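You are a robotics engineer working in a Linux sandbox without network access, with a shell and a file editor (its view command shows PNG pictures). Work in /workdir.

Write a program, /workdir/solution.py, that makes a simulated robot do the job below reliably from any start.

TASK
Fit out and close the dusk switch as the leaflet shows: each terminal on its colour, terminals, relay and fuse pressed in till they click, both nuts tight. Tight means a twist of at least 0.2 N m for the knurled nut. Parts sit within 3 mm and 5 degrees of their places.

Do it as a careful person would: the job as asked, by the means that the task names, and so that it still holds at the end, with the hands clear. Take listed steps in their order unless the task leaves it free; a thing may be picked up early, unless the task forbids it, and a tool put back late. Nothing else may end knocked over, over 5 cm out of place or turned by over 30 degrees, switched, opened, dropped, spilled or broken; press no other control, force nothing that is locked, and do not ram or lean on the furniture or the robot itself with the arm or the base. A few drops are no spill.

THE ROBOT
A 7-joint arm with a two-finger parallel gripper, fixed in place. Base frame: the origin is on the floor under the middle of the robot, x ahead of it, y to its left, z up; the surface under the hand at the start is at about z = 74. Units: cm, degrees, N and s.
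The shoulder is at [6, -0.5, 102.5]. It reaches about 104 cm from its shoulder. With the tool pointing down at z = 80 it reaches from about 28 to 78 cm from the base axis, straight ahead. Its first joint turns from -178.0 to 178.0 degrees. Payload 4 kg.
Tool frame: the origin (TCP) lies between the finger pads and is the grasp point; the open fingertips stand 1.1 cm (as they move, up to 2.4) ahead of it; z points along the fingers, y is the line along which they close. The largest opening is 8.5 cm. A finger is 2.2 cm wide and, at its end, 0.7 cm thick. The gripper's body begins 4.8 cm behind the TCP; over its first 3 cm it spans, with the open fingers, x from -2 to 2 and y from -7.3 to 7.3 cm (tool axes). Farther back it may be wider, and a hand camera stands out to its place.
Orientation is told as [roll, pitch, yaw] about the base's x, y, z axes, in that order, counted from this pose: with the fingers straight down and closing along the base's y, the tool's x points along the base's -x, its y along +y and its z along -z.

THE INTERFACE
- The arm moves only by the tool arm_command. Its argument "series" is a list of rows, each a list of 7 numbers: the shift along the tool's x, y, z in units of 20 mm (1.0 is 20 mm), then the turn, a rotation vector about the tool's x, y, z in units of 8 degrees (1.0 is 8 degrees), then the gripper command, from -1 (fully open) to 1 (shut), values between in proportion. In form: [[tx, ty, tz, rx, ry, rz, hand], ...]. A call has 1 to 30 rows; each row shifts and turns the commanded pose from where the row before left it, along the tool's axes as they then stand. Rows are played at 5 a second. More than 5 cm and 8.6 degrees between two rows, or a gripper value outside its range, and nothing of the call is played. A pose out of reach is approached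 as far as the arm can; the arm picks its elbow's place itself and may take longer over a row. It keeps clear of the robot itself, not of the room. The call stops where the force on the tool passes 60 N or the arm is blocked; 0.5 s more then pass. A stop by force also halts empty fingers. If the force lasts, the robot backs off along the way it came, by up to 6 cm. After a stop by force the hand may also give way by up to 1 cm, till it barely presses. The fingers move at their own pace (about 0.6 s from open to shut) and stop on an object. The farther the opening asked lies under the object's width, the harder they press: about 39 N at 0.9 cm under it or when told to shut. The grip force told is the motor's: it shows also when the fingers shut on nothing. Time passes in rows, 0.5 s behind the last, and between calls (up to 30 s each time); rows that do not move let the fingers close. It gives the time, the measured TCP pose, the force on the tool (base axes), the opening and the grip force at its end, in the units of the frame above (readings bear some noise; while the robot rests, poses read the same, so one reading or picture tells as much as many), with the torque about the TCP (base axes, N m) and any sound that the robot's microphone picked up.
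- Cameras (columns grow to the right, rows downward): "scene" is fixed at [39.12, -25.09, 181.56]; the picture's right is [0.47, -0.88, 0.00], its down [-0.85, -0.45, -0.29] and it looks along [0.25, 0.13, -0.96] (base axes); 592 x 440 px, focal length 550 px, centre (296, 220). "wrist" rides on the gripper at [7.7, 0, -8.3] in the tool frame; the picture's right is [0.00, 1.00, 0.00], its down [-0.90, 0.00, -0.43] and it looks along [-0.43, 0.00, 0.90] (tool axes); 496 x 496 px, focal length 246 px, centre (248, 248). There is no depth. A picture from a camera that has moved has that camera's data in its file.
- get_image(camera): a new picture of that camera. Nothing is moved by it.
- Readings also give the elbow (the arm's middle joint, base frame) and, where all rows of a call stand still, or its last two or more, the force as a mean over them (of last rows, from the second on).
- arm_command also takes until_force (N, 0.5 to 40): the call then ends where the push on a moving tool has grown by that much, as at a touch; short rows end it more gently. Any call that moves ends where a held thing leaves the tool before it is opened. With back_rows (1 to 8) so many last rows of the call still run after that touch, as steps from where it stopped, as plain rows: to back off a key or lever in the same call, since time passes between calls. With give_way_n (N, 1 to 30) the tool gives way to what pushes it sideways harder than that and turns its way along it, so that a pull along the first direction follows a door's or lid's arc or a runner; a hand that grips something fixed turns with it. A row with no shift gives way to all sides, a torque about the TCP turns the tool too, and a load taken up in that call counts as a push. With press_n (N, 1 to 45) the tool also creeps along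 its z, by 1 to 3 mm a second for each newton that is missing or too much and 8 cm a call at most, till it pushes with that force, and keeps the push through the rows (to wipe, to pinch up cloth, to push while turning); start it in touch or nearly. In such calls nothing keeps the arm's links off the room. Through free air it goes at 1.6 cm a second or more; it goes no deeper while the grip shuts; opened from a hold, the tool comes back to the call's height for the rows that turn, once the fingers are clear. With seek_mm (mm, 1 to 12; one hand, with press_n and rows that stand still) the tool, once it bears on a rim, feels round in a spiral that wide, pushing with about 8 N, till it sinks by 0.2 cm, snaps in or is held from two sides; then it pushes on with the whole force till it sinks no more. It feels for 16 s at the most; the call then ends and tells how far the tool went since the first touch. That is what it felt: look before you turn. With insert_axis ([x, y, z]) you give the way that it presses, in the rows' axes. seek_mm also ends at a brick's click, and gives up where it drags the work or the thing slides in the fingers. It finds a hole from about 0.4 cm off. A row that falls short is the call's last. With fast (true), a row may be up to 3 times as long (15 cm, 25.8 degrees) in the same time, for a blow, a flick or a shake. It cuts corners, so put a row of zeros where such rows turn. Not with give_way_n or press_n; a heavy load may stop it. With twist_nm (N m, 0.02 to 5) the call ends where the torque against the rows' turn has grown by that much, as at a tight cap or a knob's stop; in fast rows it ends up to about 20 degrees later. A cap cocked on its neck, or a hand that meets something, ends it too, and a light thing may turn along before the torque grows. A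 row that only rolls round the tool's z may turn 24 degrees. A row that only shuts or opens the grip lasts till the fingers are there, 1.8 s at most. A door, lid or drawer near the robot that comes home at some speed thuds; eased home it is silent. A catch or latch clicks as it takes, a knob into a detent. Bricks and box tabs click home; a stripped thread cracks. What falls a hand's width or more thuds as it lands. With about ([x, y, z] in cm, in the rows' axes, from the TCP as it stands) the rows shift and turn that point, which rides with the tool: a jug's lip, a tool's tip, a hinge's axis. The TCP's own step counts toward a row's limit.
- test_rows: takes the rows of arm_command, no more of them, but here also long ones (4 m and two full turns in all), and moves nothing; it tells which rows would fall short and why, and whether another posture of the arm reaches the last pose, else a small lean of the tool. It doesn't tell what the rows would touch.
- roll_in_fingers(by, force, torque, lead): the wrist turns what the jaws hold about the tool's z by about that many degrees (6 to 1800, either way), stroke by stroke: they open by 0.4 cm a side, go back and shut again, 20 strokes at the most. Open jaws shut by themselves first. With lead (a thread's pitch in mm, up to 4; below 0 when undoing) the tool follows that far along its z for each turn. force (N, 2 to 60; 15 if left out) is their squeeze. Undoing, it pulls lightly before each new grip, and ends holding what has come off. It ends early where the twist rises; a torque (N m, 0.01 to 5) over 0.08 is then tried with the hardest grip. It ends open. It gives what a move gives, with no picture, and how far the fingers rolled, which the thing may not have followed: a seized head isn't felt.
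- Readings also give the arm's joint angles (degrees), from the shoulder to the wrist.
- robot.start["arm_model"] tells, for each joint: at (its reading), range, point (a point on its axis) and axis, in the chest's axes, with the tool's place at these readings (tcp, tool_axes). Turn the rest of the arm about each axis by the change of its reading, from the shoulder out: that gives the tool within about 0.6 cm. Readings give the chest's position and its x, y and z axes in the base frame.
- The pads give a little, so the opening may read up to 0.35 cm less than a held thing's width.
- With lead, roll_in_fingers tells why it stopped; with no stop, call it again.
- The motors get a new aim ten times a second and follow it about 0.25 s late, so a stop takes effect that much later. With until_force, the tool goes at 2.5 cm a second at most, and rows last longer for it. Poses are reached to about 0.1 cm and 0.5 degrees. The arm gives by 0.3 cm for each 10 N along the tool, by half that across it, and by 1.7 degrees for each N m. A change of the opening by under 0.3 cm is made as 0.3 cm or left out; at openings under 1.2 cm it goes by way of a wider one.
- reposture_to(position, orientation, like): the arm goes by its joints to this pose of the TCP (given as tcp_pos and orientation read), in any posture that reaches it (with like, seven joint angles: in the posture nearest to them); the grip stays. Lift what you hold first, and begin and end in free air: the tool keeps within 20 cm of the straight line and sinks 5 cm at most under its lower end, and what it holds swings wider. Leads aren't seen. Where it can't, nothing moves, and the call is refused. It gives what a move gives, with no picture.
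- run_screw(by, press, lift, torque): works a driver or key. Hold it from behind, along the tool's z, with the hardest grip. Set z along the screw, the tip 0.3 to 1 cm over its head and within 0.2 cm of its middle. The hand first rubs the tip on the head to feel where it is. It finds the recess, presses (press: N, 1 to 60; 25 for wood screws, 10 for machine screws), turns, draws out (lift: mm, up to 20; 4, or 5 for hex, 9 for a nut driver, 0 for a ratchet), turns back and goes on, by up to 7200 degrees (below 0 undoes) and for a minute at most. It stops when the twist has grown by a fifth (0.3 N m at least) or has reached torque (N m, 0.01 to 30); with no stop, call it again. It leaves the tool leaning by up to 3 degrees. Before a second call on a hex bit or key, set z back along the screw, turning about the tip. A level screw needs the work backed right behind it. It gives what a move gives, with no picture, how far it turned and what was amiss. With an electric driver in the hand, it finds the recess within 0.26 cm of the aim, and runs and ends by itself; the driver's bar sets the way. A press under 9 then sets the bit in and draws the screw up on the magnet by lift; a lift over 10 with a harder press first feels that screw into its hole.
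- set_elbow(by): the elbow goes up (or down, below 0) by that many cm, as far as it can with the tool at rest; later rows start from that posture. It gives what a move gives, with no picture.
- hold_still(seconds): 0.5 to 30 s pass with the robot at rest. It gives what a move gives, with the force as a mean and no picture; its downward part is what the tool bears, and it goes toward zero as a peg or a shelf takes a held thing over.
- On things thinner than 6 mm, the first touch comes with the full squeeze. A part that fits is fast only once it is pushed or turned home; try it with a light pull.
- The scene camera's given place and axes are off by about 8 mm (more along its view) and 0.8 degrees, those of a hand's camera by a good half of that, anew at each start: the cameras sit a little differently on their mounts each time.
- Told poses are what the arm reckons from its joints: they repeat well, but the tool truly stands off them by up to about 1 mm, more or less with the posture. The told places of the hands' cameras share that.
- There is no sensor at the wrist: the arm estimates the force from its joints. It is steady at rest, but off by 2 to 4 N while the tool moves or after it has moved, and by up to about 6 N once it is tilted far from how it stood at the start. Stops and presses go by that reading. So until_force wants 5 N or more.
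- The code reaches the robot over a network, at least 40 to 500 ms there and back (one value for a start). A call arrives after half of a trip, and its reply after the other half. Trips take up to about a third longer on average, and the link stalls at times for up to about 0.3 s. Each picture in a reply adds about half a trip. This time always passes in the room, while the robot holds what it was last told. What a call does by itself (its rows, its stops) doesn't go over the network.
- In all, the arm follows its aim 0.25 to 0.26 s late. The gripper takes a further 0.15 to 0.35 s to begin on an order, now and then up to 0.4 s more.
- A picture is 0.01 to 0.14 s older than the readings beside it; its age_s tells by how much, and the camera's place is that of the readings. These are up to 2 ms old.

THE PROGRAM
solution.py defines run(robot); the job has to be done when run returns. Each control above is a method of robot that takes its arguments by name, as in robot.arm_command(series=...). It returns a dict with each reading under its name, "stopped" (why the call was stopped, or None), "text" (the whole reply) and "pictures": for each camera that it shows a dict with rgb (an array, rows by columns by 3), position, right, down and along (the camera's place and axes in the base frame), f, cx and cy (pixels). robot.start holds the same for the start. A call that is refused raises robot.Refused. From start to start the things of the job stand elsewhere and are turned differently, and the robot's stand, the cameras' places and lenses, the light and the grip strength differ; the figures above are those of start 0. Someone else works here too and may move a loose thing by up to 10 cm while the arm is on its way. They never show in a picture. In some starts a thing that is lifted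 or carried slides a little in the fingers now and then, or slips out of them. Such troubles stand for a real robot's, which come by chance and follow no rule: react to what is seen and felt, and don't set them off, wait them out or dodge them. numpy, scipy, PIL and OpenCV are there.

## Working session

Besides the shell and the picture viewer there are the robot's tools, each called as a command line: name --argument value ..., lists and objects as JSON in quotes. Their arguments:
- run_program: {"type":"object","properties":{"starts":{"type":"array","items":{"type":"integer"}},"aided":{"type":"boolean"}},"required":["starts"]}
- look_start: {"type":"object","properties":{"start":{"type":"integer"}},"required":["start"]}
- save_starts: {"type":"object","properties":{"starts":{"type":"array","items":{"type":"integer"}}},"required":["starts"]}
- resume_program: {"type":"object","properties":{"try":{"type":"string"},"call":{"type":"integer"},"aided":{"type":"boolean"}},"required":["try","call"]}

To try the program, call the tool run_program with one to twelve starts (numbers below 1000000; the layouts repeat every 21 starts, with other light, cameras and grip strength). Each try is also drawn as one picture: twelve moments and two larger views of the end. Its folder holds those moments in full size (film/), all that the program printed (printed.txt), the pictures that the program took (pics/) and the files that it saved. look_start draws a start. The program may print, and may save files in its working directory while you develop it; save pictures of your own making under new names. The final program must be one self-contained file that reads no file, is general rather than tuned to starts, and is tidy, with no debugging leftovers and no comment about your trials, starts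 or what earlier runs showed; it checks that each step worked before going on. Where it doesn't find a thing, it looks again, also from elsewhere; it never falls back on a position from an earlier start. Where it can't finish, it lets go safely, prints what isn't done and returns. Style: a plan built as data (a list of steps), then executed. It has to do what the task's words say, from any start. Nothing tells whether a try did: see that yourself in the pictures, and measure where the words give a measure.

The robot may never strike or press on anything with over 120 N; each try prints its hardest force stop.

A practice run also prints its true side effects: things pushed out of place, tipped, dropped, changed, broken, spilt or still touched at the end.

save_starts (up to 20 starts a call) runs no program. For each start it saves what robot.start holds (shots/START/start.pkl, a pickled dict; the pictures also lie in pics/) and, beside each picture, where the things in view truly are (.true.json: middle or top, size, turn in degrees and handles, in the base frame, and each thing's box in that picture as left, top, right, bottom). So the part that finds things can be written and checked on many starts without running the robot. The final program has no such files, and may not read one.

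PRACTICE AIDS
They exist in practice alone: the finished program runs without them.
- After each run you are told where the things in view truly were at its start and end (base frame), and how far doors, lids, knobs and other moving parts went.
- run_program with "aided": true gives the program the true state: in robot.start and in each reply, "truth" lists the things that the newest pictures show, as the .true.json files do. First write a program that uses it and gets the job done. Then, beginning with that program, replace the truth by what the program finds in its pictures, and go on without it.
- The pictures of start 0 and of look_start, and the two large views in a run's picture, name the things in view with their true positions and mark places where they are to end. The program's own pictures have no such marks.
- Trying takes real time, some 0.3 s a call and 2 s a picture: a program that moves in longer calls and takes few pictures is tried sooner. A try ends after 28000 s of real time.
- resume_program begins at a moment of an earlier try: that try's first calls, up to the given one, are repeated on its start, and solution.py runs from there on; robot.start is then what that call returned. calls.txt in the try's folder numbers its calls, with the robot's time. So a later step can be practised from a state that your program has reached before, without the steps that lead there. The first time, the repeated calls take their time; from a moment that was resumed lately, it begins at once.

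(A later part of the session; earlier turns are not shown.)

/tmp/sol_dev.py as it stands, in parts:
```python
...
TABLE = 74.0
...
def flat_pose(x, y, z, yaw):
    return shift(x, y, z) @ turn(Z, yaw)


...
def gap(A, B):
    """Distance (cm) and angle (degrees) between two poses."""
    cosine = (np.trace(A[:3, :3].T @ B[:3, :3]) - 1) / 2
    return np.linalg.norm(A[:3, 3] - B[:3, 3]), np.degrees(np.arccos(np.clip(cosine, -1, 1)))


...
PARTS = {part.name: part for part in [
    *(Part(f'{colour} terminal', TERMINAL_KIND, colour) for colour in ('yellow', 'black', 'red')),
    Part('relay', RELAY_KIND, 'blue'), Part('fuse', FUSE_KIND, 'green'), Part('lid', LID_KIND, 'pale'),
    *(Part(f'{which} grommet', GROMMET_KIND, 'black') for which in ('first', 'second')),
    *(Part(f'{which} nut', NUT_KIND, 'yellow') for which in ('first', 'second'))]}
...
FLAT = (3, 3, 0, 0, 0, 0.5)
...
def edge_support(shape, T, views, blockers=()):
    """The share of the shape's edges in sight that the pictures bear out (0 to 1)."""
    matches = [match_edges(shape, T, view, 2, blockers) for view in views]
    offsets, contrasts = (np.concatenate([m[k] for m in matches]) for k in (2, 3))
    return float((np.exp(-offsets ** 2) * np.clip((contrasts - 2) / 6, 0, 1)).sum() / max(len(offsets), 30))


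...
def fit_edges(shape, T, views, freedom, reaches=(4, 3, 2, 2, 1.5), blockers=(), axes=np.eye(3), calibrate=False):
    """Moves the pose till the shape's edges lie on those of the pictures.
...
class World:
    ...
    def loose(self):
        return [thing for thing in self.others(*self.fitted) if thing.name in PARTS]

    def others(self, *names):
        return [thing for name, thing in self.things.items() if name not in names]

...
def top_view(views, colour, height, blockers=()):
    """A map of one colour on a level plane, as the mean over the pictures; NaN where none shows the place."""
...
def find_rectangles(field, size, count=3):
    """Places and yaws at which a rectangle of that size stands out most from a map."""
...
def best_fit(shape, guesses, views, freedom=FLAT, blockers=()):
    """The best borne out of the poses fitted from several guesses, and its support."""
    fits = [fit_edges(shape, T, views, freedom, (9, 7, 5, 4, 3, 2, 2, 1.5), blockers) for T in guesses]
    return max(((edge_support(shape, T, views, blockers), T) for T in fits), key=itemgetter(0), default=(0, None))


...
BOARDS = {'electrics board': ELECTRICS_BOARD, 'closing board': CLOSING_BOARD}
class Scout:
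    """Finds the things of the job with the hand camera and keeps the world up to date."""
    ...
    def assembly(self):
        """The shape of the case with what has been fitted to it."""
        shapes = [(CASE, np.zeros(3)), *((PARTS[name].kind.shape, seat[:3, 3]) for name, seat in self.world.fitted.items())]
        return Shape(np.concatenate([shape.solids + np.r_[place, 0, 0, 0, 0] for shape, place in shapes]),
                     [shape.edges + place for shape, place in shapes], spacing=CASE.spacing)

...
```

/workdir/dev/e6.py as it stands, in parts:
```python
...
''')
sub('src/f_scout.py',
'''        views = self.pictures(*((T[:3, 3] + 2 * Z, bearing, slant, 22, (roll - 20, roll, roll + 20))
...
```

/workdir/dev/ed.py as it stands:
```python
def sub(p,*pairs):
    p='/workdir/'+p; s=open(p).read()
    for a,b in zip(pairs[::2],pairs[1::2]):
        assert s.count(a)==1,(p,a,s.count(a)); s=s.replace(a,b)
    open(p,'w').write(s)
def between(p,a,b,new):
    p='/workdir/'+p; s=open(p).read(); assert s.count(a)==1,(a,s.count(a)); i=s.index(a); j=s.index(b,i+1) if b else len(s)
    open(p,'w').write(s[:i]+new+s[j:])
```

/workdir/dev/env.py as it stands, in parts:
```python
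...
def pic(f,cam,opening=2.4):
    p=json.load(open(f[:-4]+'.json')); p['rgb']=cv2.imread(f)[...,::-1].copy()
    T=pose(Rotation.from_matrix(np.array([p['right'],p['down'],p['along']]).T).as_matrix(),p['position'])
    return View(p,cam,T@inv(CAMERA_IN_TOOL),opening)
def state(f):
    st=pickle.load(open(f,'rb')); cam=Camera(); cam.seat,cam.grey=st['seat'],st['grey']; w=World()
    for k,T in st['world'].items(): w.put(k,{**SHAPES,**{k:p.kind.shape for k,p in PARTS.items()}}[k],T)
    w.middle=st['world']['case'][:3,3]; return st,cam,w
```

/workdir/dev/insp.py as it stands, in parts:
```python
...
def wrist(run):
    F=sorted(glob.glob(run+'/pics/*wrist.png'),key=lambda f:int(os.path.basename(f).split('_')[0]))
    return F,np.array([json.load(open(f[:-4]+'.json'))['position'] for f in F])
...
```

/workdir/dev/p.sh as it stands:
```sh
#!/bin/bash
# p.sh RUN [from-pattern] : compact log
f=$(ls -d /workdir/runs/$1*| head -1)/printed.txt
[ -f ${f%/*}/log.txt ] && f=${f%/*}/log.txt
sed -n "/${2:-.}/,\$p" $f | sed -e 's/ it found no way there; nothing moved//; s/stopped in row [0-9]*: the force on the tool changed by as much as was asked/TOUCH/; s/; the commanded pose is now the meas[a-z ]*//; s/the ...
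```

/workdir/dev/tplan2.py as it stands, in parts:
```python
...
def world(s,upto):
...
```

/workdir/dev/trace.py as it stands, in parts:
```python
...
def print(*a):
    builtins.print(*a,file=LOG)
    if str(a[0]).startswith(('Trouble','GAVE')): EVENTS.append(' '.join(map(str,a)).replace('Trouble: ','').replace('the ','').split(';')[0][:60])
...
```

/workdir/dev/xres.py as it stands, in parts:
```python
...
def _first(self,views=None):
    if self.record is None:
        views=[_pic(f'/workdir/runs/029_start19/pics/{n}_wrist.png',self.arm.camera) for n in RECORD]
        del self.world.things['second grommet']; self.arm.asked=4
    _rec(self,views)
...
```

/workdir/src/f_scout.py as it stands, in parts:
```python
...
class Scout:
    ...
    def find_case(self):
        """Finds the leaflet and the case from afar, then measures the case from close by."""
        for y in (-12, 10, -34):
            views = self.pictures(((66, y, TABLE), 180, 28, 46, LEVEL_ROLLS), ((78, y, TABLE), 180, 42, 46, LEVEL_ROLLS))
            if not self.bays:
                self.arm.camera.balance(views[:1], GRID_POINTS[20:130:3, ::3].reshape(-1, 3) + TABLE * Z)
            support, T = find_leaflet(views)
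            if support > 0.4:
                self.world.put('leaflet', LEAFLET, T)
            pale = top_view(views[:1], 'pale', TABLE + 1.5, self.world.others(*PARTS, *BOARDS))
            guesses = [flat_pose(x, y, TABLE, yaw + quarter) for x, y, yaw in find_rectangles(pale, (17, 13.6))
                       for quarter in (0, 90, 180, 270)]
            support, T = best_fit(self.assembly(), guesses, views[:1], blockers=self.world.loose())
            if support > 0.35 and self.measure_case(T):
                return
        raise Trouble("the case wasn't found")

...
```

```bash
cd /workdir/dev; cat > tfind.py <<'EOF'
from insp import *
run='/workdir/runs/030_start19'; F,P=wrist(run); st,cam,w=state('/workdir/runs/029_start19/state_935.pkl'); w.fitted=st['fitted']; del w.things['second grommet']
class A: world=w
sc=Scout(A); shape=sc.assembly(); true=flat_pose(58.46,-30.94,74,-99.7)
for f,p in list(zip(F,P))[:62]:
    v=pic(f,cam,4); s=edge_support(shape,fit_edges(shape,true,[v],FLAT),[v],w.loose())
    m=''
    if p[2]>108 and p[0]<46:
        pale=top_view([v],'pale',TABLE+1.5,w.others(*PARTS,*BOARDS)); R=find_rectangles(pale,(17,13.6))
        pale2=top_view([v],'pale',TABLE+1.5,w.others('case',*PARTS,*BOARDS)); R2=find_rectangles(pale2,(17,13.6))
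        m=str(np.round(R,0).tolist())+' | '+str(np.round(R2,0).tolist())
    print(os.path.basename(f),p,'%.2f'%s,m)
EOF
python3 tfind.py
```

```text
1299_wrist.png [ 53.01 -10.31 109.  ] 0.99 
1302_wrist.png [ 53.04  -4.41 108.97] 0.87 
1305_wrist.png [ 53.04 -60.23 109.05] 0.81 
1308_wrist.png [ 44.45 -12.05 114.7 ] 0.87 [[76.0, 42.0, 0.0]] | [[76.0, 42.0, 0.0], [58.0, -31.0, 80.0]]
1311_wrist.png [ 47.22 -11.91 108.28] 0.93 
1315_wrist.png [ 44.39   9.99 114.64] 0.84 [[64.0, 44.0, 8.0], [94.0, 45.0, 8.0]] | [[64.0, 44.0, 8.0], [94.0, 45.0, 8.0], [58.0, -30.0, 80.0]]
1318_wrist.png [ 47.2   10.06 108.2 ] 0.70 
1321_wrist.png [ 44.39 -34.02 114.63] 0.87 [[68.0, -68.0, 68.0], [87.0, -63.0, 172.0], [60.0, -30.0, 172.0]] | [[68.0, -68.0, 68.0], [58.0, -31.0, 80.0], [87.0, -63.0, 172.0]]
1324_wrist.png [ 47.2  -34.   108.23] 0.81 
1327_wrist.png [ 49.44 -29.28  95.07] 0.78 
1331_wrist.png [ 60.44 -21.02  96.41] 0.84 
1334_wrist.png [ 64.2  -29.19  97.69] 0.81 
1338_wrist.png [ 60.42 -37.53  96.42] 0.84 
1343_wrist.png [ 53.08 -10.31 108.98] 1.00 
1346_wrist.png [ 52.97  -4.38 108.98] 0.82 
1349_wrist.png [ 52.99 -60.27 108.95] 0.82 
1352_wrist.png [ 44.37 -11.96 114.64] 0.86 [[76.0, 42.0, 0.0]] | [[76.0, 42.0, 0.0], [58.0, -31.0, 80.0]]
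1355_wrist.png [ 47.17 -12.   108.14] 0.91 
1359_wrist.png [ 44.4   10.04 114.67] 0.83 [[64.0, 44.0, 0.0]] | [[64.0, 44.0, 0.0]]
1362_wrist.png [ 47.19  10.03 108.19] 0.73 
1365_wrist.png [ 44.4  -33.97 114.59] 0.87 [[68.0, -68.0, 68.0], [87.0, -63.0, 172.0], [60.0, -29.0, 172.0]] | [[68.0, -68.0, 68.0], [58.0, -31.0, 80.0], [87.0, -63.0, 172.0]]
1368_wrist.png [ 47.26 -34.   108.21] 0.80 
1371_wrist.png [ 49.47 -29.14  95.07] 0.79 
1375_wrist.png [ 60.49 -21.    96.45] 0.82 
1378_wrist.png [ 64.24 -29.23  97.64] 0.81 
1382_wrist.png [ 60.45 -37.41  96.42] 0.84 
1387_wrist.png [ 53.04 -10.3  109.  ] 1.00 
1390_wrist.png [ 53.06  -4.43 108.98] 0.84 
1393_wrist.png [ 53.04 -60.27 109.01] 0.81 
1396_wrist.png [ 44.4  -12.05 114.6 ] 0.86 [[76.0, 42.0, 0.0]] | [[76.0, 42.0, 0.0], [58.0, -31.0, 80.0]]
1399_wrist.png [ 47.21 -12.   108.24] 0.92 
1403_wrist.png [ 44.4   10.04 114.64] 0.83 [[65.0, 44.0, 12.0], [94.0, 45.0, 8.0]] | [[65.0, 44.0, 12.0], [94.0, 45.0, 8.0]]
1406_wrist.png [ 47.18   9.97 108.23] 0.77 
1409_wrist.png [ 44.48 -33.99 114.64] 0.87 [[68.0, -69.0, 68.0], [88.0, -64.0, 176.0], [60.0, -30.0, 172.0]] | [[68.0, -69.0, 68.0], [58.0, -31.0, 80.0], [88.0, -64.0, 176.0]]
1412_wrist.png [ 47.22 -33.97 108.14] 0.82 
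1415_wrist.png [ 49.36 -29.57  95.05] 0.80 
1419_wrist.png [ 60.37 -21.36  96.43] 0.82 
1422_wrist.png [ 64.21 -29.59  97.65] 0.82 
1426_wrist.png [ 60.41 -37.8   96.39] 0.84 
1431_wrist.png [ 53.04 -10.35 109.02] 1.00 
1434_wrist.png [ 53.04  -4.36 108.99] 0.81 
1437_wrist.png [ 52.98 -60.27 108.99] 0.81 
1440_wrist.png [ 44.44 -12.02 114.66] 0.86 [[76.0, 42.0, 0.0]] | [[76.0, 42.0, 0.0], [58.0, -31.0, 80.0]]
1443_wrist.png [ 47.21 -11.98 108.21] 0.92 
1446_wrist.png [ 44.38  10.06 114.53] 0.83 [[65.0, 44.0, 8.0], [93.0, 45.0, 8.0]] | [[65.0, 44.0, 8.0], [93.0, 45.0, 8.0]]
1449_wrist.png [ 47.22  10.05 108.15] 0.73 
1453_wrist.png [ 44.38 -34.05 114.63] 0.86 [[68.0, -69.0, 68.0], [87.0, -64.0, 176.0], [60.0, -30.0, 172.0]] | [[68.0, -69.0, 68.0], [58.0, -31.0, 80.0], [87.0, -64.0, 176.0]]
1456_wrist.png [ 47.21 -33.97 108.22] 0.81 
1459_wrist.png [ 48.72 -29.76  95.02] 0.80 
1462_wrist.png [ 59.67 -21.52  96.38] 0.83 
1465_wrist.png [ 63.52 -29.75  97.68] 0.81 
1468_wrist.png [ 59.73 -38.04  96.4 ] 0.84 
1472_wrist.png [28.95 11.72 89.61] 0.00 
1475_wrist.png [31.01 -3.51 89.64] 0.00 
1478_wrist.png [34.8   4.78 89.66] 0.00 
1481_wrist.png [ 24.64 -39.23  89.63] 0.00 
1484_wrist.png [ 37.61 -45.28  89.65] 0.00 
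1487_wrist.png [ 24.61 -53.48  89.66] 0.00 
1490_wrist.png [ 27.55 -44.73  90.42] 0.00 
1493_wrist.png [ 40.38 -51.    90.43] 0.00 
1496_wrist.png [ 27.32 -59.08  90.44] 0.00 
1499_wrist.png [ 29.16 -36.96  89.65] 0.00 
```

```bash
cd /workdir/dev; cat > e7.py <<'EOF'
from ed import *
sub('src/f_scout.py',"pale = top_view(views[:1], 'pale', TABLE + 1.5, self.world.others(*PARTS, *BOARDS))","pale = top_view(views[:1], 'pale', TABLE + 1.5, self.world.others('case', *PARTS, *BOARDS))")
EOF
python3 e7.py; cat > tfind2.py <<'EOF'
from insp import *
run='/workdir/runs/030_start19'; st,cam,w=state('/workdir/runs/029_start19/state_935.pkl'); w.fitted=st['fitted']; del w.things['second grommet']
class A: world=w
sc=Scout(A); shape=sc.assembly(); true=flat_pose(58.46,-30.94,74,-99.7)
for n in (1308,1315,1321,1352,1359,1365,1396,1403,1409):
    v=pic(f'{run}/pics/{n}_wrist.png',cam,4)
    pale=top_view([v],'pale',TABLE+1.5,w.others('case',*PARTS,*BOARDS))
    guesses=[flat_pose(x,y,TABLE,yaw+q) for x,y,yaw in find_rectangles(pale,(17,13.6)) for q in (0,90,180,270)]
    s,T=best_fit(shape,guesses,[v],blockers=w.loose()); print(n,'%.2f'%s,T is not None and np.round(gap(T,true),1))
EOF
python3 tfind2.py; cd ..; for s in 75 79 77 80; do echo "--- $s"; W=210 dev/p.sh 029_start$s | grep -n -B14 -A6 "didn't click\|isn't where it was" | cut -c1-210 | head -44; done
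```

```text
1308 0.87 [0.1 0. ]
1315 0.84 [0.1 0. ]
1321 0.87 [0.1 0. ]
1352 0.87 [0.1 0.1]
1359 0.07 [75.2 80.5]
1365 0.87 [0.1 0.1]
1396 0.86 [0.1 0.1]
1403 0.07 [75.4 80.6]
1409 0.87 [0.1 0. ]
--- 75
165- #937 arm_ [68.48 -20.67 83.48] F [0. -1. 0.] w 0.0 
166- #938 arm_ [68.38 -20.82 83.33] F [0. -0. -1.] w 0.0 
167- #939 arm_ [68.58 -20.74 83.42] F [0. -1. -1.] w 0.0 
168- #940 arm_ {'until_force': 8} [68.57 -20.75 83.01] F [0. -1. 0.] w 0.0 TOUCH
169- #941 arm_ {'press_n': 16} [68.9 -20.57 82.95] F [2. 1. 16.] w 0.0 
170- #942 arm_ {'press_n': 26} [68.82 -20.59 82.96] F [3. 4. 26.] w 0.0 
171- #943 arm_ {'press_n': 34} [68.72 -20.67 82.97] F [3. 4. 34.] w 0.0 
172- #944 arm_ {'press_n': 40} [68.5 -20.77 82.98] F [1. 6. 42.] w 0.0 
173- #945 arm_ {'press_n': 45} [69.43 -20.38 82.83] F [-2. 0. 2.] w 0.0 stopped in row 10: the arm was blocked (hand on something outside)
174- #946 arm_ {'press_n': 45} [69.17 -20.94 81.39] F [-10. 2. 43.] w 0.0 
175- #947 arm_ {'press_n': 45} [69.14 -20.93 81.39] F [-4. -1. 44.] w 0.0 
176- #948 arm_ {'press_n': 2} [70.57 -20.13 81.37] F [1. -2. 2.] w 0.0 
177- #949 arm_ [70.44 -20.14 87.3] F [1. 1. -2.] w 0.0 
178- #950 arm_ [70.45 -20.14 87.28] F [1. 1. -2.] w 4.0 
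179:Trouble: the relay didn't click
180-#961 round: case support 0.74 [0.15 0.01] missing []
181-#975 identify blue [67.87 -21.79 78.41] relay lean90 true[0.03 -0. -0.04] tilt90
182-#975 inspect relay m0.89/4 d[1.65 1.39 -0.47] lean90.0 incase[3.07 2.59 3.92] yaw0.6 true[0.03 -0. -0.04] tilt90
183-#981 inspect relay m0.92/2 d[-0.01 0.02 0.03] lean90.0 incase[2.99 2.57 3.92] yaw1.0 true[0.04 -0.02 -0.07] tilt90
184-plan relay at[69.52 -20.37 77.97] lean90 w2.6/3.8/3.8 tilt 10>10 goal[45. -15.56 75.08] lean90 1s
185-#994 sight relay d[-0.03 0. 0.] ry-0.1 e0.75 true[0.03 0.03 -0.06] tilt90/90
--- 79
201- #1206 repo [59.08 -16.4 87.37] F [-1. 1. -1.] w 4.07 
202- #1207 arm_ [59.07 -16.44 87.42] F [-2. 0. -2.] w 0.0 
203- #1208 arm_ [59.02 -16.46 82.83] F [-1. 0. -2.] w 0.0 
204- #1209 arm_ {'until_force': 8} [59.02 -16.46 81.04] F [0. 0. -2.] w 0.0 
205- #1210 arm_ {'press_n': 16} [58.88 -16.46 79.13] F [-7. 2. 16.] w 0.0 
206- #1211 arm_ {'press_n': 26} [58.88 -16.46 79.13] F [-10. 3. 25.] w 0.0 
207- #1212 arm_ {'press_n': 34} [58.89 -16.46 79.13] F [-14. 3. 34.] w 0.0 
208- #1213 arm_ {'press_n': 40} [58.89 -16.46 79.13] F [-18. 4. 40.] w 0.0 
209- #1214 arm_ {'press_n': 45} [58.9 -16.46 79.13] F [-22. 5. 45.] w 0.0 
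210- #1215 arm_ {'press_n': 45} [58.91 -16.46 79.13] F [-23. 5. 44.] w 0.0 
211- #1216 arm_ {'press_n': 45} [58.91 -16.46 79.13] F [-25. 5. 45.] w 0.0 
212- #1217 arm_ {'press_n': 2} [59.02 -16.5 79.14] F [-1. -0. 0.] w 0.0 
213- #1218 arm_ [59.03 -16.52 85.11] F [-0. 0. -1.] w 0.0 
214- #1219 arm_ [59.03 -16.53 85.12] F [-1. -0. -1.] w 4.0 
215:Trouble: the fuse didn't click
216-#1233 round: case support 0.69 [0.13 0.5] missing []
217-#1247 identify green [59.98 -16.54 77.77] fuse lean29 true[0.19 0.07 -0.01] tilt27
218-#1247 inspect fuse m0.92/4 d[0.67 -0.04 -0.32] lean29.1 incase[2.99 -0.6 3.4] yaw0.3 true[0.19 0.07 -0.01] tilt27
219-plan fuse at[60.65 -16.58 77.45] lean29 w3.0/3.4/3.6 tilt 5>5 goal[39. -19.61 75.87] lean29 PINCH 6s
220-#1281 identify green [39. -19.58 75.89] fuse lean90 true[0.06 -0.02 -0.12] tilt90
221-#1281 inspect fuse m0.99/4 d[0.83 0.54 -1.37] lean90.0 true[0.06 -0.02 -0.12] tilt90
--- 77
2-#37 round: case support 0.81 [0.03 0.03] missing all
3-#53 identify yellow [73.2 16. 74.9] yellowT lean90 true[0.05 0. -0.] tilt90
4-#63 identify yellow [78. -38. 74.9] first nut lean0 true[-0.02 0.01 0.02] tilt0
5-#72 identify yellow [48.8 -44. 74.9] second nut lean41 true[-0.05 -0.01 0.03] tilt42
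6-#82 identify black [75.2 4.4 74.9] blackT lean90 true[-0.05 0.01 0.01] tilt90
7-#92 identify black [50.4 -36. 75.7] first grommet lean0 true[-0.02 -0. 0.03] tilt0
8-#110 identify black [70.4 -30.8 75.7] second grommet lean90 true[0.02 0. 0.01] tilt90
9-#120 identify red [59.6 -4. 75.7] redT lean90 true[-0.02 -0.02 0.01] tilt90
10-#131 identify blue [66. -2. 76.5] relay lean90 true[0. 0. -0.01] tilt90
11-#142 identify green [62. 7.2 74.9] fuse lean90 true[0.01 -0.02 -0.07] tilt90
12-{'yellow': -0.4, 'black': -2.1, 'red': -3.8} []
13-== survey #142 clock 316 cpu 63
14-#154 identify black [74.65 4.39 75.49] no
15-#154 inspect blackT GONE from [74.65 4.39 75.49]
16:Trouble: the blackT isn't where it was
17-#168 round: case support 0.75 [0.04 0.25] missing ['blackT']
18-#177 identify black [75.2 -2.4 75.7] blackT lean90 true[-0.03 0.06 0.01] tilt90
19-#184 inspect blackT m1.06/2 d[0.02 0.04 -0.02] lean90.0 true[-0.05 0.02 0.03] tilt90
20-plan blackT at[75.25 -2.12 75.47] lean90 w3.0/4.2/4.2 tilt 0>0 goal[45. -16.52 74.6] lean90 1s
21-#198 sight blackT d[0.03 0. 0.01] ry1.9 e0.71 true[0. -0.06 0.] tilt90/90
22-#204 sight blackT d[-0.02 -0.01 -0.] ry-1.0 e0.84 true[-0. 0.01 0.05] tilt90/90
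--- 80
```

```bash
cd /workdir; W=190 dev/p.sh 029_start75 | sed -n 138,166p; echo ------; W=190 dev/p.sh 029_start79 | sed -n 180,202p
```

```text
 #832 arm_ [66.11 -18.9 80.54] F [-0. 1. 2.] w 3.8 
 #833 arm_ [66.16 -18.98 86.12] F [0. -0. -3.] w 3.8 
== yellowT #833 clock 1824 cpu 101
#854 inspect relay m1.07/2 d[-0. -0.05 0.01] lean90.0 true[0.02 0.02 -0.04] tilt90
plan relay at[76.63 10.88 76.04] lean90 w2.6/3.8/3.8 tilt 30>60 goal[45. -15.56 76.38] lean0 1s
#868 sight relay d[-0.04 0. 0.] ry0.8 e0.80 true[0.04 0.05 -0.02] tilt90/89
#873 sight relay d[-0.01 -0. 0.] ry0.1 e0.89 true[-0.03 -0.08 -0.05] tilt1/0
#884 inspect relay m0.99/2 d[-0.09 -0.04 -0.03] lean0.0 true[-0.01 -0.01 -0.01] tilt0
plan relay at[44.91 -15.59 76.41] lean0 w2.2/3.4/3.4 tilt 0>0 goal[68.54 -20.77 78.21] lean0 FINAL 0s
#895 sight relay d[-0.04 -0. -0.] ry-0.5 e0.73 true[0.08 -0.05 -0.01] tilt0/0
#900 sight relay d[0.71 -0.02 -0.66] ry9.0 e0.64 true[-0.35 0.61 -0.68] tilt0/9 host d[0.03 -0.03 -0.02] -0.1 e0.86
#903 sight relay d[-0.02 0. -0.] ry-0.9 e0.49 true[-0.35 0.72 -0.54] tilt9/1 host d[-0.05 0.02 0.] 0.0 e0.86
#909 sight relay d[0.03 0.01 0.] ry-0.4 e0.63 true[-0.3 0.72 -0.57] tilt8/0 host d[-0.01 -0. 0.] 0.0 e0.86
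#915 sight relay d[0.02 -0. 0.] ry-0.1 e0.59 true[-0.3 0.74 -0.57] tilt7/0 host d[0.02 0. -0.01] -0.0 e0.87
#921 sight relay d[-0.17 0. 0.] ry0.5 e0.54 true[-0.27 0.53 -0.49] tilt6/0 host d[-0.04 0.02 0.02] 0.0 e0.86
 goal tool [68.34 -20.52 79.8]
 #926 arm_ {'until_force': 8} [68.46 -20.59 80.09] F [2. 10. 41.] w 2.2 
 #927 arm_ {'press_n': 14} [68.05 -21.26 80.04] F [6. 2. 14.] w 2.2 
 #928 arm_ {'press_n': 20} [68.07 -21.22 80.04] F [-0. -3. 19.] w 2.2 
 #929 arm_ {'press_n': 25} [68.59 -20.45 79.98] F [2. -6. 24.] w 2.2 
 #930 arm_ {'press_n': 30} [68.58 -20.45 79.98] F [1. -4. 29.] w 2.2 
 #931 arm_ {'press_n': 2} [67.77 -21.54 80.01] F [2. 1. 4.] w 2.2 
 #932 arm_ [67.67 -21.6 79.78] F [2. -2. 1.] w 3.36 
 #933 arm_ [67.88 -21.87 85.28] F [-1. -0. -2.] w 3.36 
 #934 repo [68.43 -20.71 88.] F [1. -0. -1.] w 3.36 
 #935 arm_ [68.45 -20.74 88.05] F [2. -1. -1.] w 0.0 
 #936 arm_ [68.58 -20.86 83.35] F [-0. -1. -2.] w 0.0 
 #937 arm_ [68.48 -20.67 83.48] F [0. -1. 0.] w 0.0 
 #938 arm_ [68.38 -20.82 83.33] F [0. -0. -1.] w 0.0 
------
 #1136 arm_ [59.93 8.75 79.22] F [-2. 2. -1.] w 4.07 
 #1137 arm_ [58.79 8.62 84.51] F [-1. 0. -1.] w 4.07 
#1143 inspect fuse m1.18/2 d[0.01 0.05 0.02] lean0.0 true[0.07 0.07 -0.07] tilt0
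plan fuse at[61.83 8.93 77.18] lean0 w2.9/4.1/4.1 tilt 0>0 goal[59.07 -16.47 77.94] lean0 FINAL 1s
#1158 sight fuse d[0.01 -0.02 0.] ry-0.5 e0.81 true[0.08 0.08 -0.08] tilt0/1
#1168 sight fuse d[0.02 0.01 0.] ry0.2 e0.79 true[0.06 0.01 -0.13] tilt1/0 host d[-0.02 0.05 -0.02] -0.0 e0.88
#1173 sight fuse d[0.02 0. 0.] ry2.1 e0.63 true[0.09 0.02 -0.09] tilt1/2 host d[0.02 -0.02 0.01] 0.0 e0.85
#1179 sight fuse d[0.01 -0.01 0.] ry1.1 e0.69 true[0.18 0.02 -0.07] tilt2/1 host d[-0.02 0. 0.01] 0.0 e0.83
#1185 sight fuse d[0.05 -0.01 0.] ry1.5 e0.73 true[0.24 0.05 -0.15] tilt3/2 host d[-0.01 -0.01 0.] -0.0 e0.84
#1191 sight fuse d[0.03 -0.01 -0.] ry2.4 e0.68 true[0.3 0.06 -0.08] tilt4/2 host d[0. -0.01 -0.] 0.0 e0.84
 goal tool [58.31 -16.4 80.35]
 #1196 arm_ {'until_force': 8} [58.31 -16.37 81.41] F [-2. 0. -1.] w 2.88 TOUCH
 #1197 arm_ {'press_n': 12, 'seek_mm': 3} [58.78 -16.42 80.38] F [0. 1. 0.] w 2.88 went: [0.45, 0.01, -1.0] / stopped in row 2: it sank and bears again, or is held from two sides
 #1198 arm_ {'press_n': 14} [58.86 -16.43 80.38] F [-4. 3. 13.] w 2.88 
 #1199 arm_ {'press_n': 20} [59.04 -16.43 80.26] F [-4. 3. 19.] w 2.88 
 #1200 arm_ {'press_n': 25} [59.06 -16.44 80.22] F [-3. 2. 24.] w 2.88 
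 #1201 arm_ {'press_n': 30} [59.11 -16.43 80.13] F [-0. 4. 29.] w 2.88 
 #1202 arm_ {'press_n': 2} [59.19 -16.44 80.17] F [1. 0. 2.] w 2.88 
 #1203 arm_ [59.19 -16.45 80.17] F [-0. 0. -0.] w 4.07 
 #1204 arm_ [58.62 -16.38 85.38] F [-1. 1. -2.] w 4.07 
 #1205 repo [57.14 -15.94 94.46] F [-1. -0. -1.] w 4.07 
 #1206 repo [59.08 -16.4 87.37] F [-1. 1. -1.] w 4.07 
 #1207 arm_ [59.07 -16.44 87.42] F [-2. 0. -2.] w 0.0 
```

```bash
cd /workdir; ls; wc -l src/*; ls dev; ls runs | tail -30
```

```text
dev
pics
runs
shots
solution.py
src
start0
    12 src/00_head.py
   173 src/a_geom.py
   108 src/b_shapes.py
   102 src/b_zkinds.py
   187 src/c_vision.py
   368 src/d_arm.py
   315 src/e_find.py
   237 src/f_scout.py
   283 src/g_plan.py
   224 src/h_job.py
   141 src/i_run.py
  2150 total
big.pkl
build.py
cal.pkl
cal.py
case.pkl
dimfit.py
dims.py
dims2.py
dims3.py
drops.py
e1.py
e2.py
e3.py
e4.py
e5.py
e6.py
e7.py
e_.py
ed.py
env.py
f2.py
f3.py
f4.py
fake.py
fitcase.py
ins.py
insp.py
lib0.py
loc.pkl
m_tmp.py
mont.py
near.py
ortho.py
p.sh
prof.py
show.py
st.py
surv.py
t1.py
t19.py
t2.py
t42.py
t45.py
t_.py
tbig.py
tblob.py
tboard.py
tcal.py
tcal2.py
tcal3.py
tface.py
tfalse.py
tfind.py
tfind2.py
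tflip.py
tgrom.py
tlid.py
tlid2.py
tlid3.py
tlid4.py
tloc.py
tmap.py
tmem.py
tmem2.py
tnut.py
tnut2.py
tpinch.py
tpinch2.py
tplan.py
tplan2.py
trace.py
tround.py
troute.py
tseat.py
tsight.py
tsight2.py
tsight3.py
tsight4.py
tsight5.py
tstroke.py
ttab.py
x1.py
x2.py
x_collect.py
xdrop.py
xres.py
027_start53
027_start54
027_start55
027_start57
027_start59
028_start60
028_start61
028_start63
028_start64
028_start65
028_start66
028_start67
028_start68
028_start69
028_start70
028_start71
028_start72
029_start19
029_start51
029_start52
029_start73
029_start74
029_start75
029_start76
029_start77
029_start78
029_start79
029_start80
029_start81
030_start19
```

```bash
cd /workdir; cat src/h_job.py
```

```text
# ----------------------------------------------------------------------------- handling the parts
NEAR_REACHES, FAR_REACHES = (5, 4, 3, 2, 1.5), (12, 9, 7, 5, 4, 3, 2, 1.5)

# What may have become of a held part: the handicap of each guess, how far the part has slid down between the pads,
# its freedom in the tool's axes (or about the way down, if it has slid) and how far its edges are looked for.
HELD_FITS = ((0, 0, (0.08, 0.03, 0.02, 0.01, 0.04, 0.02), (2, 1.5, 1.5)),
             (0.09, 0.35, (0.015, 0.03, 0.15, 0.01, 0.03, 0.02), NEAR_REACHES),
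             (0.12, 0.7, (0.015, 0.03, 0.15, 0.01, 0.03, 0.02), NEAR_REACHES),
             (0.14, 0, (0.3, 0.03, 0.02, 0.01, 0.08, 0.02), NEAR_REACHES),
             (0.3, 0, (0.5, 0.03, 0.5, 0.01, 0.3, 0.02), FAR_REACHES))


class Hand:
    """Picks parts up, carries them under the camera's eye and puts them down."""

    def __init__(self, arm, planner):
        self.arm, self.world, self.planner = arm, arm.world, planner
        self.shoves = 0

    def grasp(self, part, move):
        """Takes the part by the planned grasp, after a last look from right over it."""
        arm, thing = self.arm, self.world.things[part.name]
        tool = thing.pose @ move.grasp
        self.planner.failed_grips.append(tool)
        arm.travel(shift(3 * Z) @ hover_over(tool), tool)
        arm.grip(move.opening)
        arm.settle(hover_over(tool), 0.2)
        view, others = arm.picture(), self.world.others(part.name)
        if (skin_support(part.kind, thing.pose, [view], part.colour, others) < -0.3
                and edge_support(thing.shape, thing.pose, [view], others) < 0.35):
            raise Trouble(f"the {part.name} isn't where it was")
        freedom = LEVEL if is_level(thing.pose) else FREE
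        thing.pose = fit_edges(part.kind.shape, thing.pose, [*thing.views[-3:], view], freedom, (2, 1.5), others)
        tool = thing.pose @ move.grasp
        if not arm.line(shift(0.4 * way_up(tool)) @ tool, until_force=14):
            raise Trouble(f'the hand met something on its way to the {part.name}')
        arm.settle(tool)
        arm.grip(self.narrowest(part, move.width - 1) if move.pinch else move.width - 1)
        del self.world.things[part.name]
        self.check_hold(part, move)
        held = inv(arm.tool) @ thing.pose
        if not move.pinch:
            held[1, 3] = inv(move.grasp)[1, 3]
        arm.load = Thing(part.name, part.kind.shape, held)

    def narrowest(self, part, opening):
        """How far below that opening the fingers can follow a part that gives way, without meeting anything else."""
        while opening > 0 and self.arm.clearance(self.arm.tool, max(opening - 0.2, 0), [part.name], 0.1) > -0.05:
            opening -= 0.2
        return opening

    def lift(self, part, move):
        arm, tool = self.arm, self.arm.tool
        if part.kind is FUSE_KIND and lean(tool @ arm.load.pose) < 60 and self.world.ground(tool[:3, 3]) > TABLE:
            self.work_loose(part, move, self.world.things['electrics board'], (12, -12, 12, -12, 0))
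        elif move.pinch and part.kind not in (LID_KIND, NUT_KIND) and self.world.over_case(tool[:3, 3]):
            self.work_loose(part, move, self.world.things['case'], ())
        arm.line(shift(6 * way_up(tool)) @ tool, 1.2)
        self.check_hold(part, move)
        self.planner.failed_grips.clear()
        if not move.pinch:
            self.sight(part, move)

    def work_loose(self, part, move, host, angles):
        """Lifts a part a little and rocks it for as long as its host, whose walls can pinch it, hangs on it."""
        arm = self.arm
        gripped, foot = arm.tool, arm.tool @ arm.load.pose @ shift(0, 0, part.kind.shape.low[2] + 0.5)
        lifted = shift(1.6 * way_up(gripped))
        arm.line(lifted @ gripped, 0.4)
        for _ in range(5 if angles else 1):
            support, T = best_fit(host.shape, [host.pose], [arm.picture()], blockers=self.world.others(host.name))
            if support > 0.45:
                self.world.move(host.name, T)
                return
            for angle in angles:
                arm.line(lifted @ foot @ turn(X, angle) @ inv(foot) @ gripped)
        arm.line(gripped, 0.4, until_force=8)
        self.let_go(part, move)
        raise Trouble(f'the {part.name} is stuck to the {host.name}')

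    def check_hold(self, part, move):
        least = self.arm.asked + 0.4 if move.pinch else move.width - 0.45
        if not least < self.arm.opening < move.width + 0.25:
            raise Trouble(f"the {part.name} isn't held as it should be")

    def check_room(self, part, move):
        """Makes sure that the part hasn't slid or turned in the fingers so far that they would strike at its goal."""
        tool = move.goal @ inv(self.arm.load.pose)
        if self.world.clearance(hand_shape(round(self.arm.opening, 1)), tool, [part.name]) < -0.25:
            raise Trouble(f'the {part.name} has shifted too far in the fingers')

    def sight(self, part, move, host=None):
        """Measures how the part sits in the hand and, in the same picture, where the host of its goal stands."""
        arm, shape = self.arm, part.kind.shape
        view, tool = arm.picture(), arm.tool
        up = way_up(tool)
        upright = np.c_[np.cross(tool[:3, 1], up), tool[:3, 1], up]
        fits = [fit_edges(shape, shift(-slide * up) @ tool @ arm.load.pose, [view], freedom, reaches,
                          axes=upright if slide else tool[:3, :3]) for _, slide, freedom, reaches in HELD_FITS]
        traced = np.array([edges_traced(shape, T, view) for T in fits])
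        T = fits[np.argmax(traced / max(traced.max(), 1) - [guess[0] for guess in HELD_FITS])]
        arm.load.pose = inv(tool) @ T
        if host:
            host = self.world.things[host]
            blockers = [Thing(part.name, shape, T), *self.world.others(host.name)]
            fits = [fit_edges(host.shape, host.pose, [view], (0.3, 0.3, 0.03, 0, 0, 0.02), reaches, blockers)
                    for reaches in (NEAR_REACHES, FAR_REACHES)]
            support, T = max(((edge_support(host.shape, T, [view], blockers), T) for T in fits), key=itemgetter(0))
            if support < 0.45:
                raise Trouble(f"the {host.name} isn't where it was")
            move.goal = T @ inv(host.pose) @ move.goal
            self.world.move(host.name, T)

    def carry(self, move, height):
        tool = move.goal @ inv(self.arm.load.pose)
        self.arm.travel(shift((height + 5.5) * Z) @ tool, tool)

    def align(self, part, move, host, height):
        """Brings the part to that height over its goal, which goes with its host; gives the tool's pose at the goal."""
        arm = self.arm
        for rise in (1, 0, 0, 0):
            self.check_hold(part, move)
            self.check_room(part, move)
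            arm.settle(shift((height + rise) * Z) @ move.goal @ inv(arm.load.pose), 0.1 if rise else 0.03, 1.2)
            self.sight(part, move, host)
            off = gap(arm.tool @ arm.load.pose, shift((height + rise) * Z) @ move.goal)
            if np.less(off, (0.06, 1) if host else (0.3, 3)).all() and not (rise and host):
                break
        self.check_room(part, move)
        tool = move.goal @ inv(arm.load.pose)
        arm.settle(shift(height * Z) @ tool, 0.03, 1.2)
        return tool

    def height_over(self, goal):
        """How far the held part is above its goal."""
        return (self.arm.tool @ self.arm.load.pose - goal)[2, 3]

    def insert(self, part, move, host):
        """Carries the part to its goal on the host and lets it enter there, feeling for the opening if need be."""
        arm, entry = self.arm, part.kind.entry

        def has_entered():
            return arm.clicked or self.height_over(move.goal) < entry - 0.35

        self.carry(move, entry + 0.4)
        self.sight(part, move, host)
        for _ in range(3):
            arm.heard = ''
            arm.line(self.align(part, move, host, entry + 0.4), 0.15, until_force=8)
            if not has_entered():
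                arm.rest(2, press_n=12, seek_mm=3, insert_axis=(-Z @ arm.tool[:3, :3]).tolist())
            if move.final and self.height_over(move.goal) < entry - 0.15:
                arm.push((14, 20), has_entered)
            self.check_hold(part, move)
            if has_entered():
                return
            arm.rise(1.5)
        raise Trouble(f"the {part.name} doesn't enter its place")

    def let_go(self, part, move):
        arm = self.arm
        self.world.put(part.name, part.kind.shape, arm.tool @ arm.load.pose)
        arm.grip(move.release)
        arm.load = None
        arm.line(hover_over(arm.tool), 1.0)

    def set_down(self, part, move):
        """Puts the part down on the table, or the fuse into the board's slot."""
        arm = self.arm
        self.planner.used_spots.append(move.goal[:3, 3])
        if move.pinch:
            self.carry(move, 0)
            tool = move.goal @ inv(arm.load.pose)
            arm.settle(shift(1.5 * Z) @ tool, 0.2)
            arm.line(shift(-0.1 * Z) @ tool, 0.15, until_force=7)
        elif part.kind is FUSE_KIND and lean(move.goal) < 1:
            self.insert(part, move, 'electrics board')
        else:
            self.carry(move, 0.8)
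            arm.line(shift(-0.1 * Z) @ self.align(part, move, None, 0.8), 0.15, until_force=7)
        self.let_go(part, move)

    def press(self, part, seat, forces, is_home):
        """Presses on the top of a part that stands in its seat, with the shut fingers."""
        arm = self.arm
        top = seat @ shift(0, 0, part.kind.shape.high[2])
        tools = [top @ turn(Z, yaw) @ DOWN @ shift(0, 0, -fingertip(0)) for yaw in range(0, 360, 90)]
        tool = min(tools, key=lambda T: arm.kinematics.effort(T) - 10 * arm.clearance(T, 0, [part.name], 0.6))
        arm.travel(shift(6 * Z) @ tool, tool)
        arm.grip(0)
        arm.settle(shift(1.4 * Z) @ tool)
        arm.line(shift(-0.4 * Z) @ tool, 0.2, until_force=8)
        arm.push(forces, is_home)
        arm.rise(6)
        arm.grip(4)

    def shove(self, part, opening, start, end):
        """Shifts a part with a fingertip, so that it comes to lie another way; tells about where."""
        arm = self.arm
        self.shoves += 1
        arm.travel(shift(3 * Z) @ hover_over(start), start)
        arm.grip(opening)
        arm.settle(hover_over(start))
        arm.line(start, 0.25, until_force=9)
        arm.line(end @ inv(start) @ arm.tool, 0.2, until_force=8)
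        arm.line(shift(3 * Z) @ hover_over(arm.tool), 1.0)
        arm.grip(4)
        return (self.world.things.pop(part.name).pose + (end - start) / 2)[:3, 3]

    def recover(self):
        """After a trouble: frees the hand, putting down what it still holds, and rises clear of everything."""
        arm = self.arm
        if arm.load and arm.opening < arm.asked + 0.4:
            arm.load = None
        if not arm.load and arm.clearance(arm.tool) < 0.5:
            arm.grip(max(arm.opening, arm.asked) + 0.6)
        arm.rise(max(0, TABLE + 14 - arm.tool[2, 3]))
        if arm.load:
            part = PARTS[arm.load.name]
            self.set_down(part, self.planner.aside(part, arm.tool @ arm.load.pose, inv(arm.load.pose), arm.opening))
        arm.grip(4)
        if arm.clearance(arm.tool) < 0.6:
            arm.rise(10)
            arm.go_home()
```

```bash
cd /workdir; cat src/i_run.py; cat src/00_head.py; cat dev/tsight.py; cat dev/tsight5.py; cat dev/build.py
```

```text
# ----------------------------------------------------------------------------- the plan and its execution
ATTEMPTS = 16
MOST_BUMPS = 3
MOST_SHOVES = 30
THREAD_PITCH = 1.0
TIGHT = 0.35


@dataclass
class Step:
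    """Brings a part to its seat, a pose in the case's frame, and makes it fast there by a method of Job."""
    part: Part
    seat: np.ndarray
    fasten: object


class Job:
    """Carries out the steps, each of which checks its own result."""

    def __init__(self, robot):
        self.world = World()
        self.arm = Arm(robot, self.world)
        self.scout = Scout(self.arm)
        self.planner = Planner(self.arm)
        self.hand = Hand(self.arm, self.planner)

    def place_of(self, step):
        return self.world.things['case'].pose @ step.seat

    def has_entered(self, step):
        """Whether the part, as last seen, sticks in its seat, be it only part of the way."""
        T = self.world.things[step.part.name].pose
        height = np.clip((T - self.place_of(step))[2, 3], 0, step.part.kind.entry - 0.2)
        return step.part.kind.same(T, shift(height * Z) @ self.place_of(step), 0.35, 14)

    def bring(self, step):
        """Regrasps the part till it can be brought to its seat, and lets it enter there; gives that last move."""
        part = step.part
        for _ in range(8):
            if part.name not in self.world.things or not self.scout.inspect(part):
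                raise Trouble(f"the {part.name} isn't where it was")
            seats = [self.place_of(step) @ twin for twin in part.kind.twins]
            if self.has_entered(step):
                move = self.planner.regrip(part, seats)
                self.hand.grasp(part, move)
                return move
            move = self.planner.next_move(part, seats)
            if not move:
                self.scout.identify(part.colour, self.hand.shove(part, *self.planner.stroke(part)))
                continue
            self.hand.grasp(part, move)
            self.hand.lift(part, move)
            if move.final:
                self.hand.insert(part, move, 'case')
                return move
            self.hand.set_down(part, move)
        raise Trouble(f"the {part.name} can't be turned upright")

    def click_in(self, step, move):
        arm = self.arm
        arm.push((14, 20, 25, 30), lambda: arm.clicked)
        self.hand.let_go(step.part, move)
        if not arm.clicked:
            self.hand.press(step.part, move.goal, (16, 26, 34, 40, 45, 45, 45), lambda: arm.clicked)
        if not arm.clicked:
            raise Trouble(f"the {step.part.name} didn't click")

    def slide_in(self, step, move):
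        self.arm.push((10, 16, 24), lambda: self.hand.height_over(move.goal) < 0.12)
        self.hand.let_go(step.part, move)
        self.check_seat(step)

    def screw_on(self, step, move):
        """Runs the nut down till the torque is reached twice in a row."""
        arm, stops = self.arm, 0
        for _ in range(8):
            if stops < 2:
                arm.call('roll_in_fingers', by=1800, force=15, torque=TIGHT, lead=THREAD_PITCH)
                stops = stops + 1 if 'rose to the torque' in str(arm.reading['stopped']) else 0
        self.hand.let_go(step.part, move)
        self.check_seat(step)
        if stops < 2:
            raise Trouble(f"the {step.part.name} didn't get tight")

    def check_seat(self, step):
        part = step.part
        if not self.scout.inspect(part) or not part.kind.same(self.world.things[part.name].pose, self.place_of(step), 0.25, 8):
            raise Trouble(f"the {part.name} isn't in its place")

    def do(self, step):
        step.fasten(self, step, self.bring(step))
        self.world.mark_fitted(step.part, step.seat)
        self.planner.used_spots.clear()
        self.arm.heard = ''

    def persist(self, action):
        """Tries an action till it works, with a new look round after each trouble; tells whether it worked."""
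        for attempt in range(ATTEMPTS):
            try:
                if attempt:
                    self.hand.recover()
                    self.scout.survey()
                action()
                return True
            except Trouble as trouble:
                print(f'Trouble: {trouble}')
                if self.arm.bumps > MOST_BUMPS or self.hand.shoves > MOST_SHOVES:
                    break
        return False

    def withdraw(self):
        for action in (self.hand.recover, self.arm.go_home):
            with contextlib.suppress(Trouble):
                action()


def make_plan(bays):
    """The leaflet's steps; the middle terminal goes first, as the fingers wouldn't fit between the other two."""
    terminals = sorted(bays.items(), key=lambda bay: abs(bay[1] - BAYS_X[1]))
    return [
        *(Step(PARTS[f'{colour} terminal'], shift(x, 0, 3.1), Job.click_in) for colour, x in terminals),
        Step(PARTS['relay'], shift(*RELAY_XY, 4.18), Job.click_in),
        Step(PARTS['fuse'], shift(*FUSE_XY, 3.88), Job.click_in),
        Step(PARTS['first grommet'], shift(NOTCH_X, 0, 2.98), Job.slide_in),
        Step(PARTS['second grommet'], shift(-NOTCH_X, 0, 2.98), Job.slide_in),
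        Step(PARTS['lid'], shift(0, 0, WALL_TOP), Job.slide_in),
        Step(PARTS['first nut'], shift(0, STUD_Y, 7.75), Job.screw_on),
        Step(PARTS['second nut'], shift(0, -STUD_Y, 7.75), Job.screw_on),
    ]


def run(robot):
    job = Job(robot)
    job.arm.go_home()
    if job.persist(job.scout.survey):
        for step in make_plan(job.scout.bays):
            if not (job.persist(functools.partial(job.do, step)) and job.persist(job.scout.record_case)):
                break
    job.withdraw()
    undone = [name for name in PARTS if name not in job.world.fitted]
    print('Not fitted: ' + ', '.join(undone) if undone else 'The dusk switch is fitted out and closed.')
"""Fits out and closes the dusk switch: terminals, relay, fuse, grommets, lid and nuts, in the leaflet's order."""
import contextlib
import functools
import itertools
from dataclasses import dataclass
from operator import itemgetter

import cv2
import numpy as np
from scipy import ndimage
from scipy.spatial import ConvexHull
from scipy.spatial.transform import Rotation
from env import *
def load(f):
    d=pickle.load(open(f,'rb')); cam=Camera(); cam.seat,cam.grey=d['seat'],d['grey']
    t=d['told']; p=dict(right=t[:3,0],down=t[:3,1],along=t[:3,2],position=t[:3,3],f=d['f'],cx=d['centre'][0]+.5,cy=d['centre'][1]+.5,rgb=d['rgb'])
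    v=View(p,cam,d['tool'],d['opening']); v.rgb=d['rgb'].astype('f4')+.5; d['view']=v; return d
def true_of(d,T):
    part=PARTS[d['part']]; p=apply(T,part.kind.shape.middle)
    c=[x for x in d['truth'] or [] if d['part'].split()[-1] in x['name']]
    return min(c,key=lambda x:np.linalg.norm(p-x['centre']),default=None),p
FILES=sorted(glob.glob('../runs/01[4-9]*/sight_*.pkl')+glob.glob('../runs/02*/sight_*.pkl'))
if __name__=='__main__':
  n=0
  for f in FILES:
    d=load(f); v=d['view']; sh=PARTS[d['part']].kind.shape; tool=d['tool']; T0=tool@d['before']
    x,p=true_of(d,T0)
    if not x: continue
    n+=1
    r0=(np.array(x['centre'])-p)@tool[:3,:3]; r1=(np.array(x['centre'])-true_of(d,tool@d['after'])[1])@tool[:3,:3]
    ang=gap(d['before'],d['after'])[1]
    if max(np.hypot(r0[0],r0[2]),np.hypot(r1[0],r1[2]))>.22 or ang>3:
        fits=[fit_edges(sh,T0,[v],fr,re,axes=tool[:3,:3]) for _,fr,re in HELD_FITS]
        print(f[8:].replace('/sight',''),d['part'][-8:],'prior',r0,'post',r1,'turn %.0f'%ang,'tilt',x['tilt'],'%.0f>%.0f'%(lean(T0),lean(tool@d['after'])),'g',-tool[2,:3].round(1),[round(edge_support(sh,T,[v]),2) for T in fits])
  print(n)
import pickle,numpy as np
np.set_printoptions(precision=2,suppress=True,linewidth=220)
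D=sorted(sum((pickle.load(open(f'/tmp/sights{k}.pkl','rb')) for k in (0,1)),[]),key=lambda d:d['f'])
E=np.array([np.hypot(d['err'][1:,0],d['err'][1:,2]) for d in D]); TR=np.array([d['traced']/max(d['traced'].max(),1) for d in D]); SK=np.array([d['skin'] for d in D]); RG=np.array([d['ring'] for d in D]); ED=np.array([d['edge'] for d in D])
UP=np.array([d['ups'] for d in D]); n=np.arange(len(D))
for H in ([0,.09,.12,.14,.3],[0,.12,.15,.14,.3],[0,.15,.18,.17,.3]):
  for w,wr,wu in ((0,0,0),(0.3,0,0),(.6,0,0),(1,0,0),(0,.5,0),(0,1,0),(.5,.5,0),(0,0,.5),(.5,0,.5)):
    k=np.argmax(TR-H+w*SK+wr*RG-wu*np.maximum(UP-.3,0),1); e=E[n,k]; ok=E.min(1)<.6
    print(H,w,wr,wu,'mean %.4f'%e[ok].mean(),[(e[ok]>t).sum() for t in (.2,.3,.5)],np.bincount(k))
k=np.argmax(TR-[0,.09,.12,.14,.3],1); e=E[n,k]; s=SK[n,k]; ed=ED[n,k]
for i in np.argsort(s)[:25]: print(D[i]['f'][8:-4],D[i]['part'],'skin %.2f edge %.2f err %.2f'%(s[i],ed[i],e[i]))
print()
for i in np.argsort(-e)[:25]: print(D[i]['f'][8:-4],D[i]['part'],'skin %.2f edge %.2f err %.2f'%(s[i],ed[i],e[i]))
print(); print(np.percentile(ed[e<.3],[0,.1,1,5,50]))
i=[j for j,d in enumerate(D) if '027_start54/sight_0564' in d['f']][0]; print({k:v for k,v in D[i].items()})
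import glob,sys,base64,zlib
def source(extra=()):
    return '\n\n'.join(open(f).read() for f in sorted(glob.glob('/workdir/src/*.py'))+list(extra))
if __name__=='__main__':
    st=[a for a in sys.argv[1:] if a.endswith('.pkl')]; ex=[a for a in sys.argv[1:] if a.endswith('.py')]
    s=source(ex)
    if ex: s+='\nSTATE=%r\n'%(base64.b64encode(zlib.compress(open(st[0],'rb').read())).decode() if st else None)
    if ex: s+='ONLY=%r\n'%[a for a in sys.argv[1:] if '.' not in a]
    open('/workdir/solution.py','w').write(s)
```

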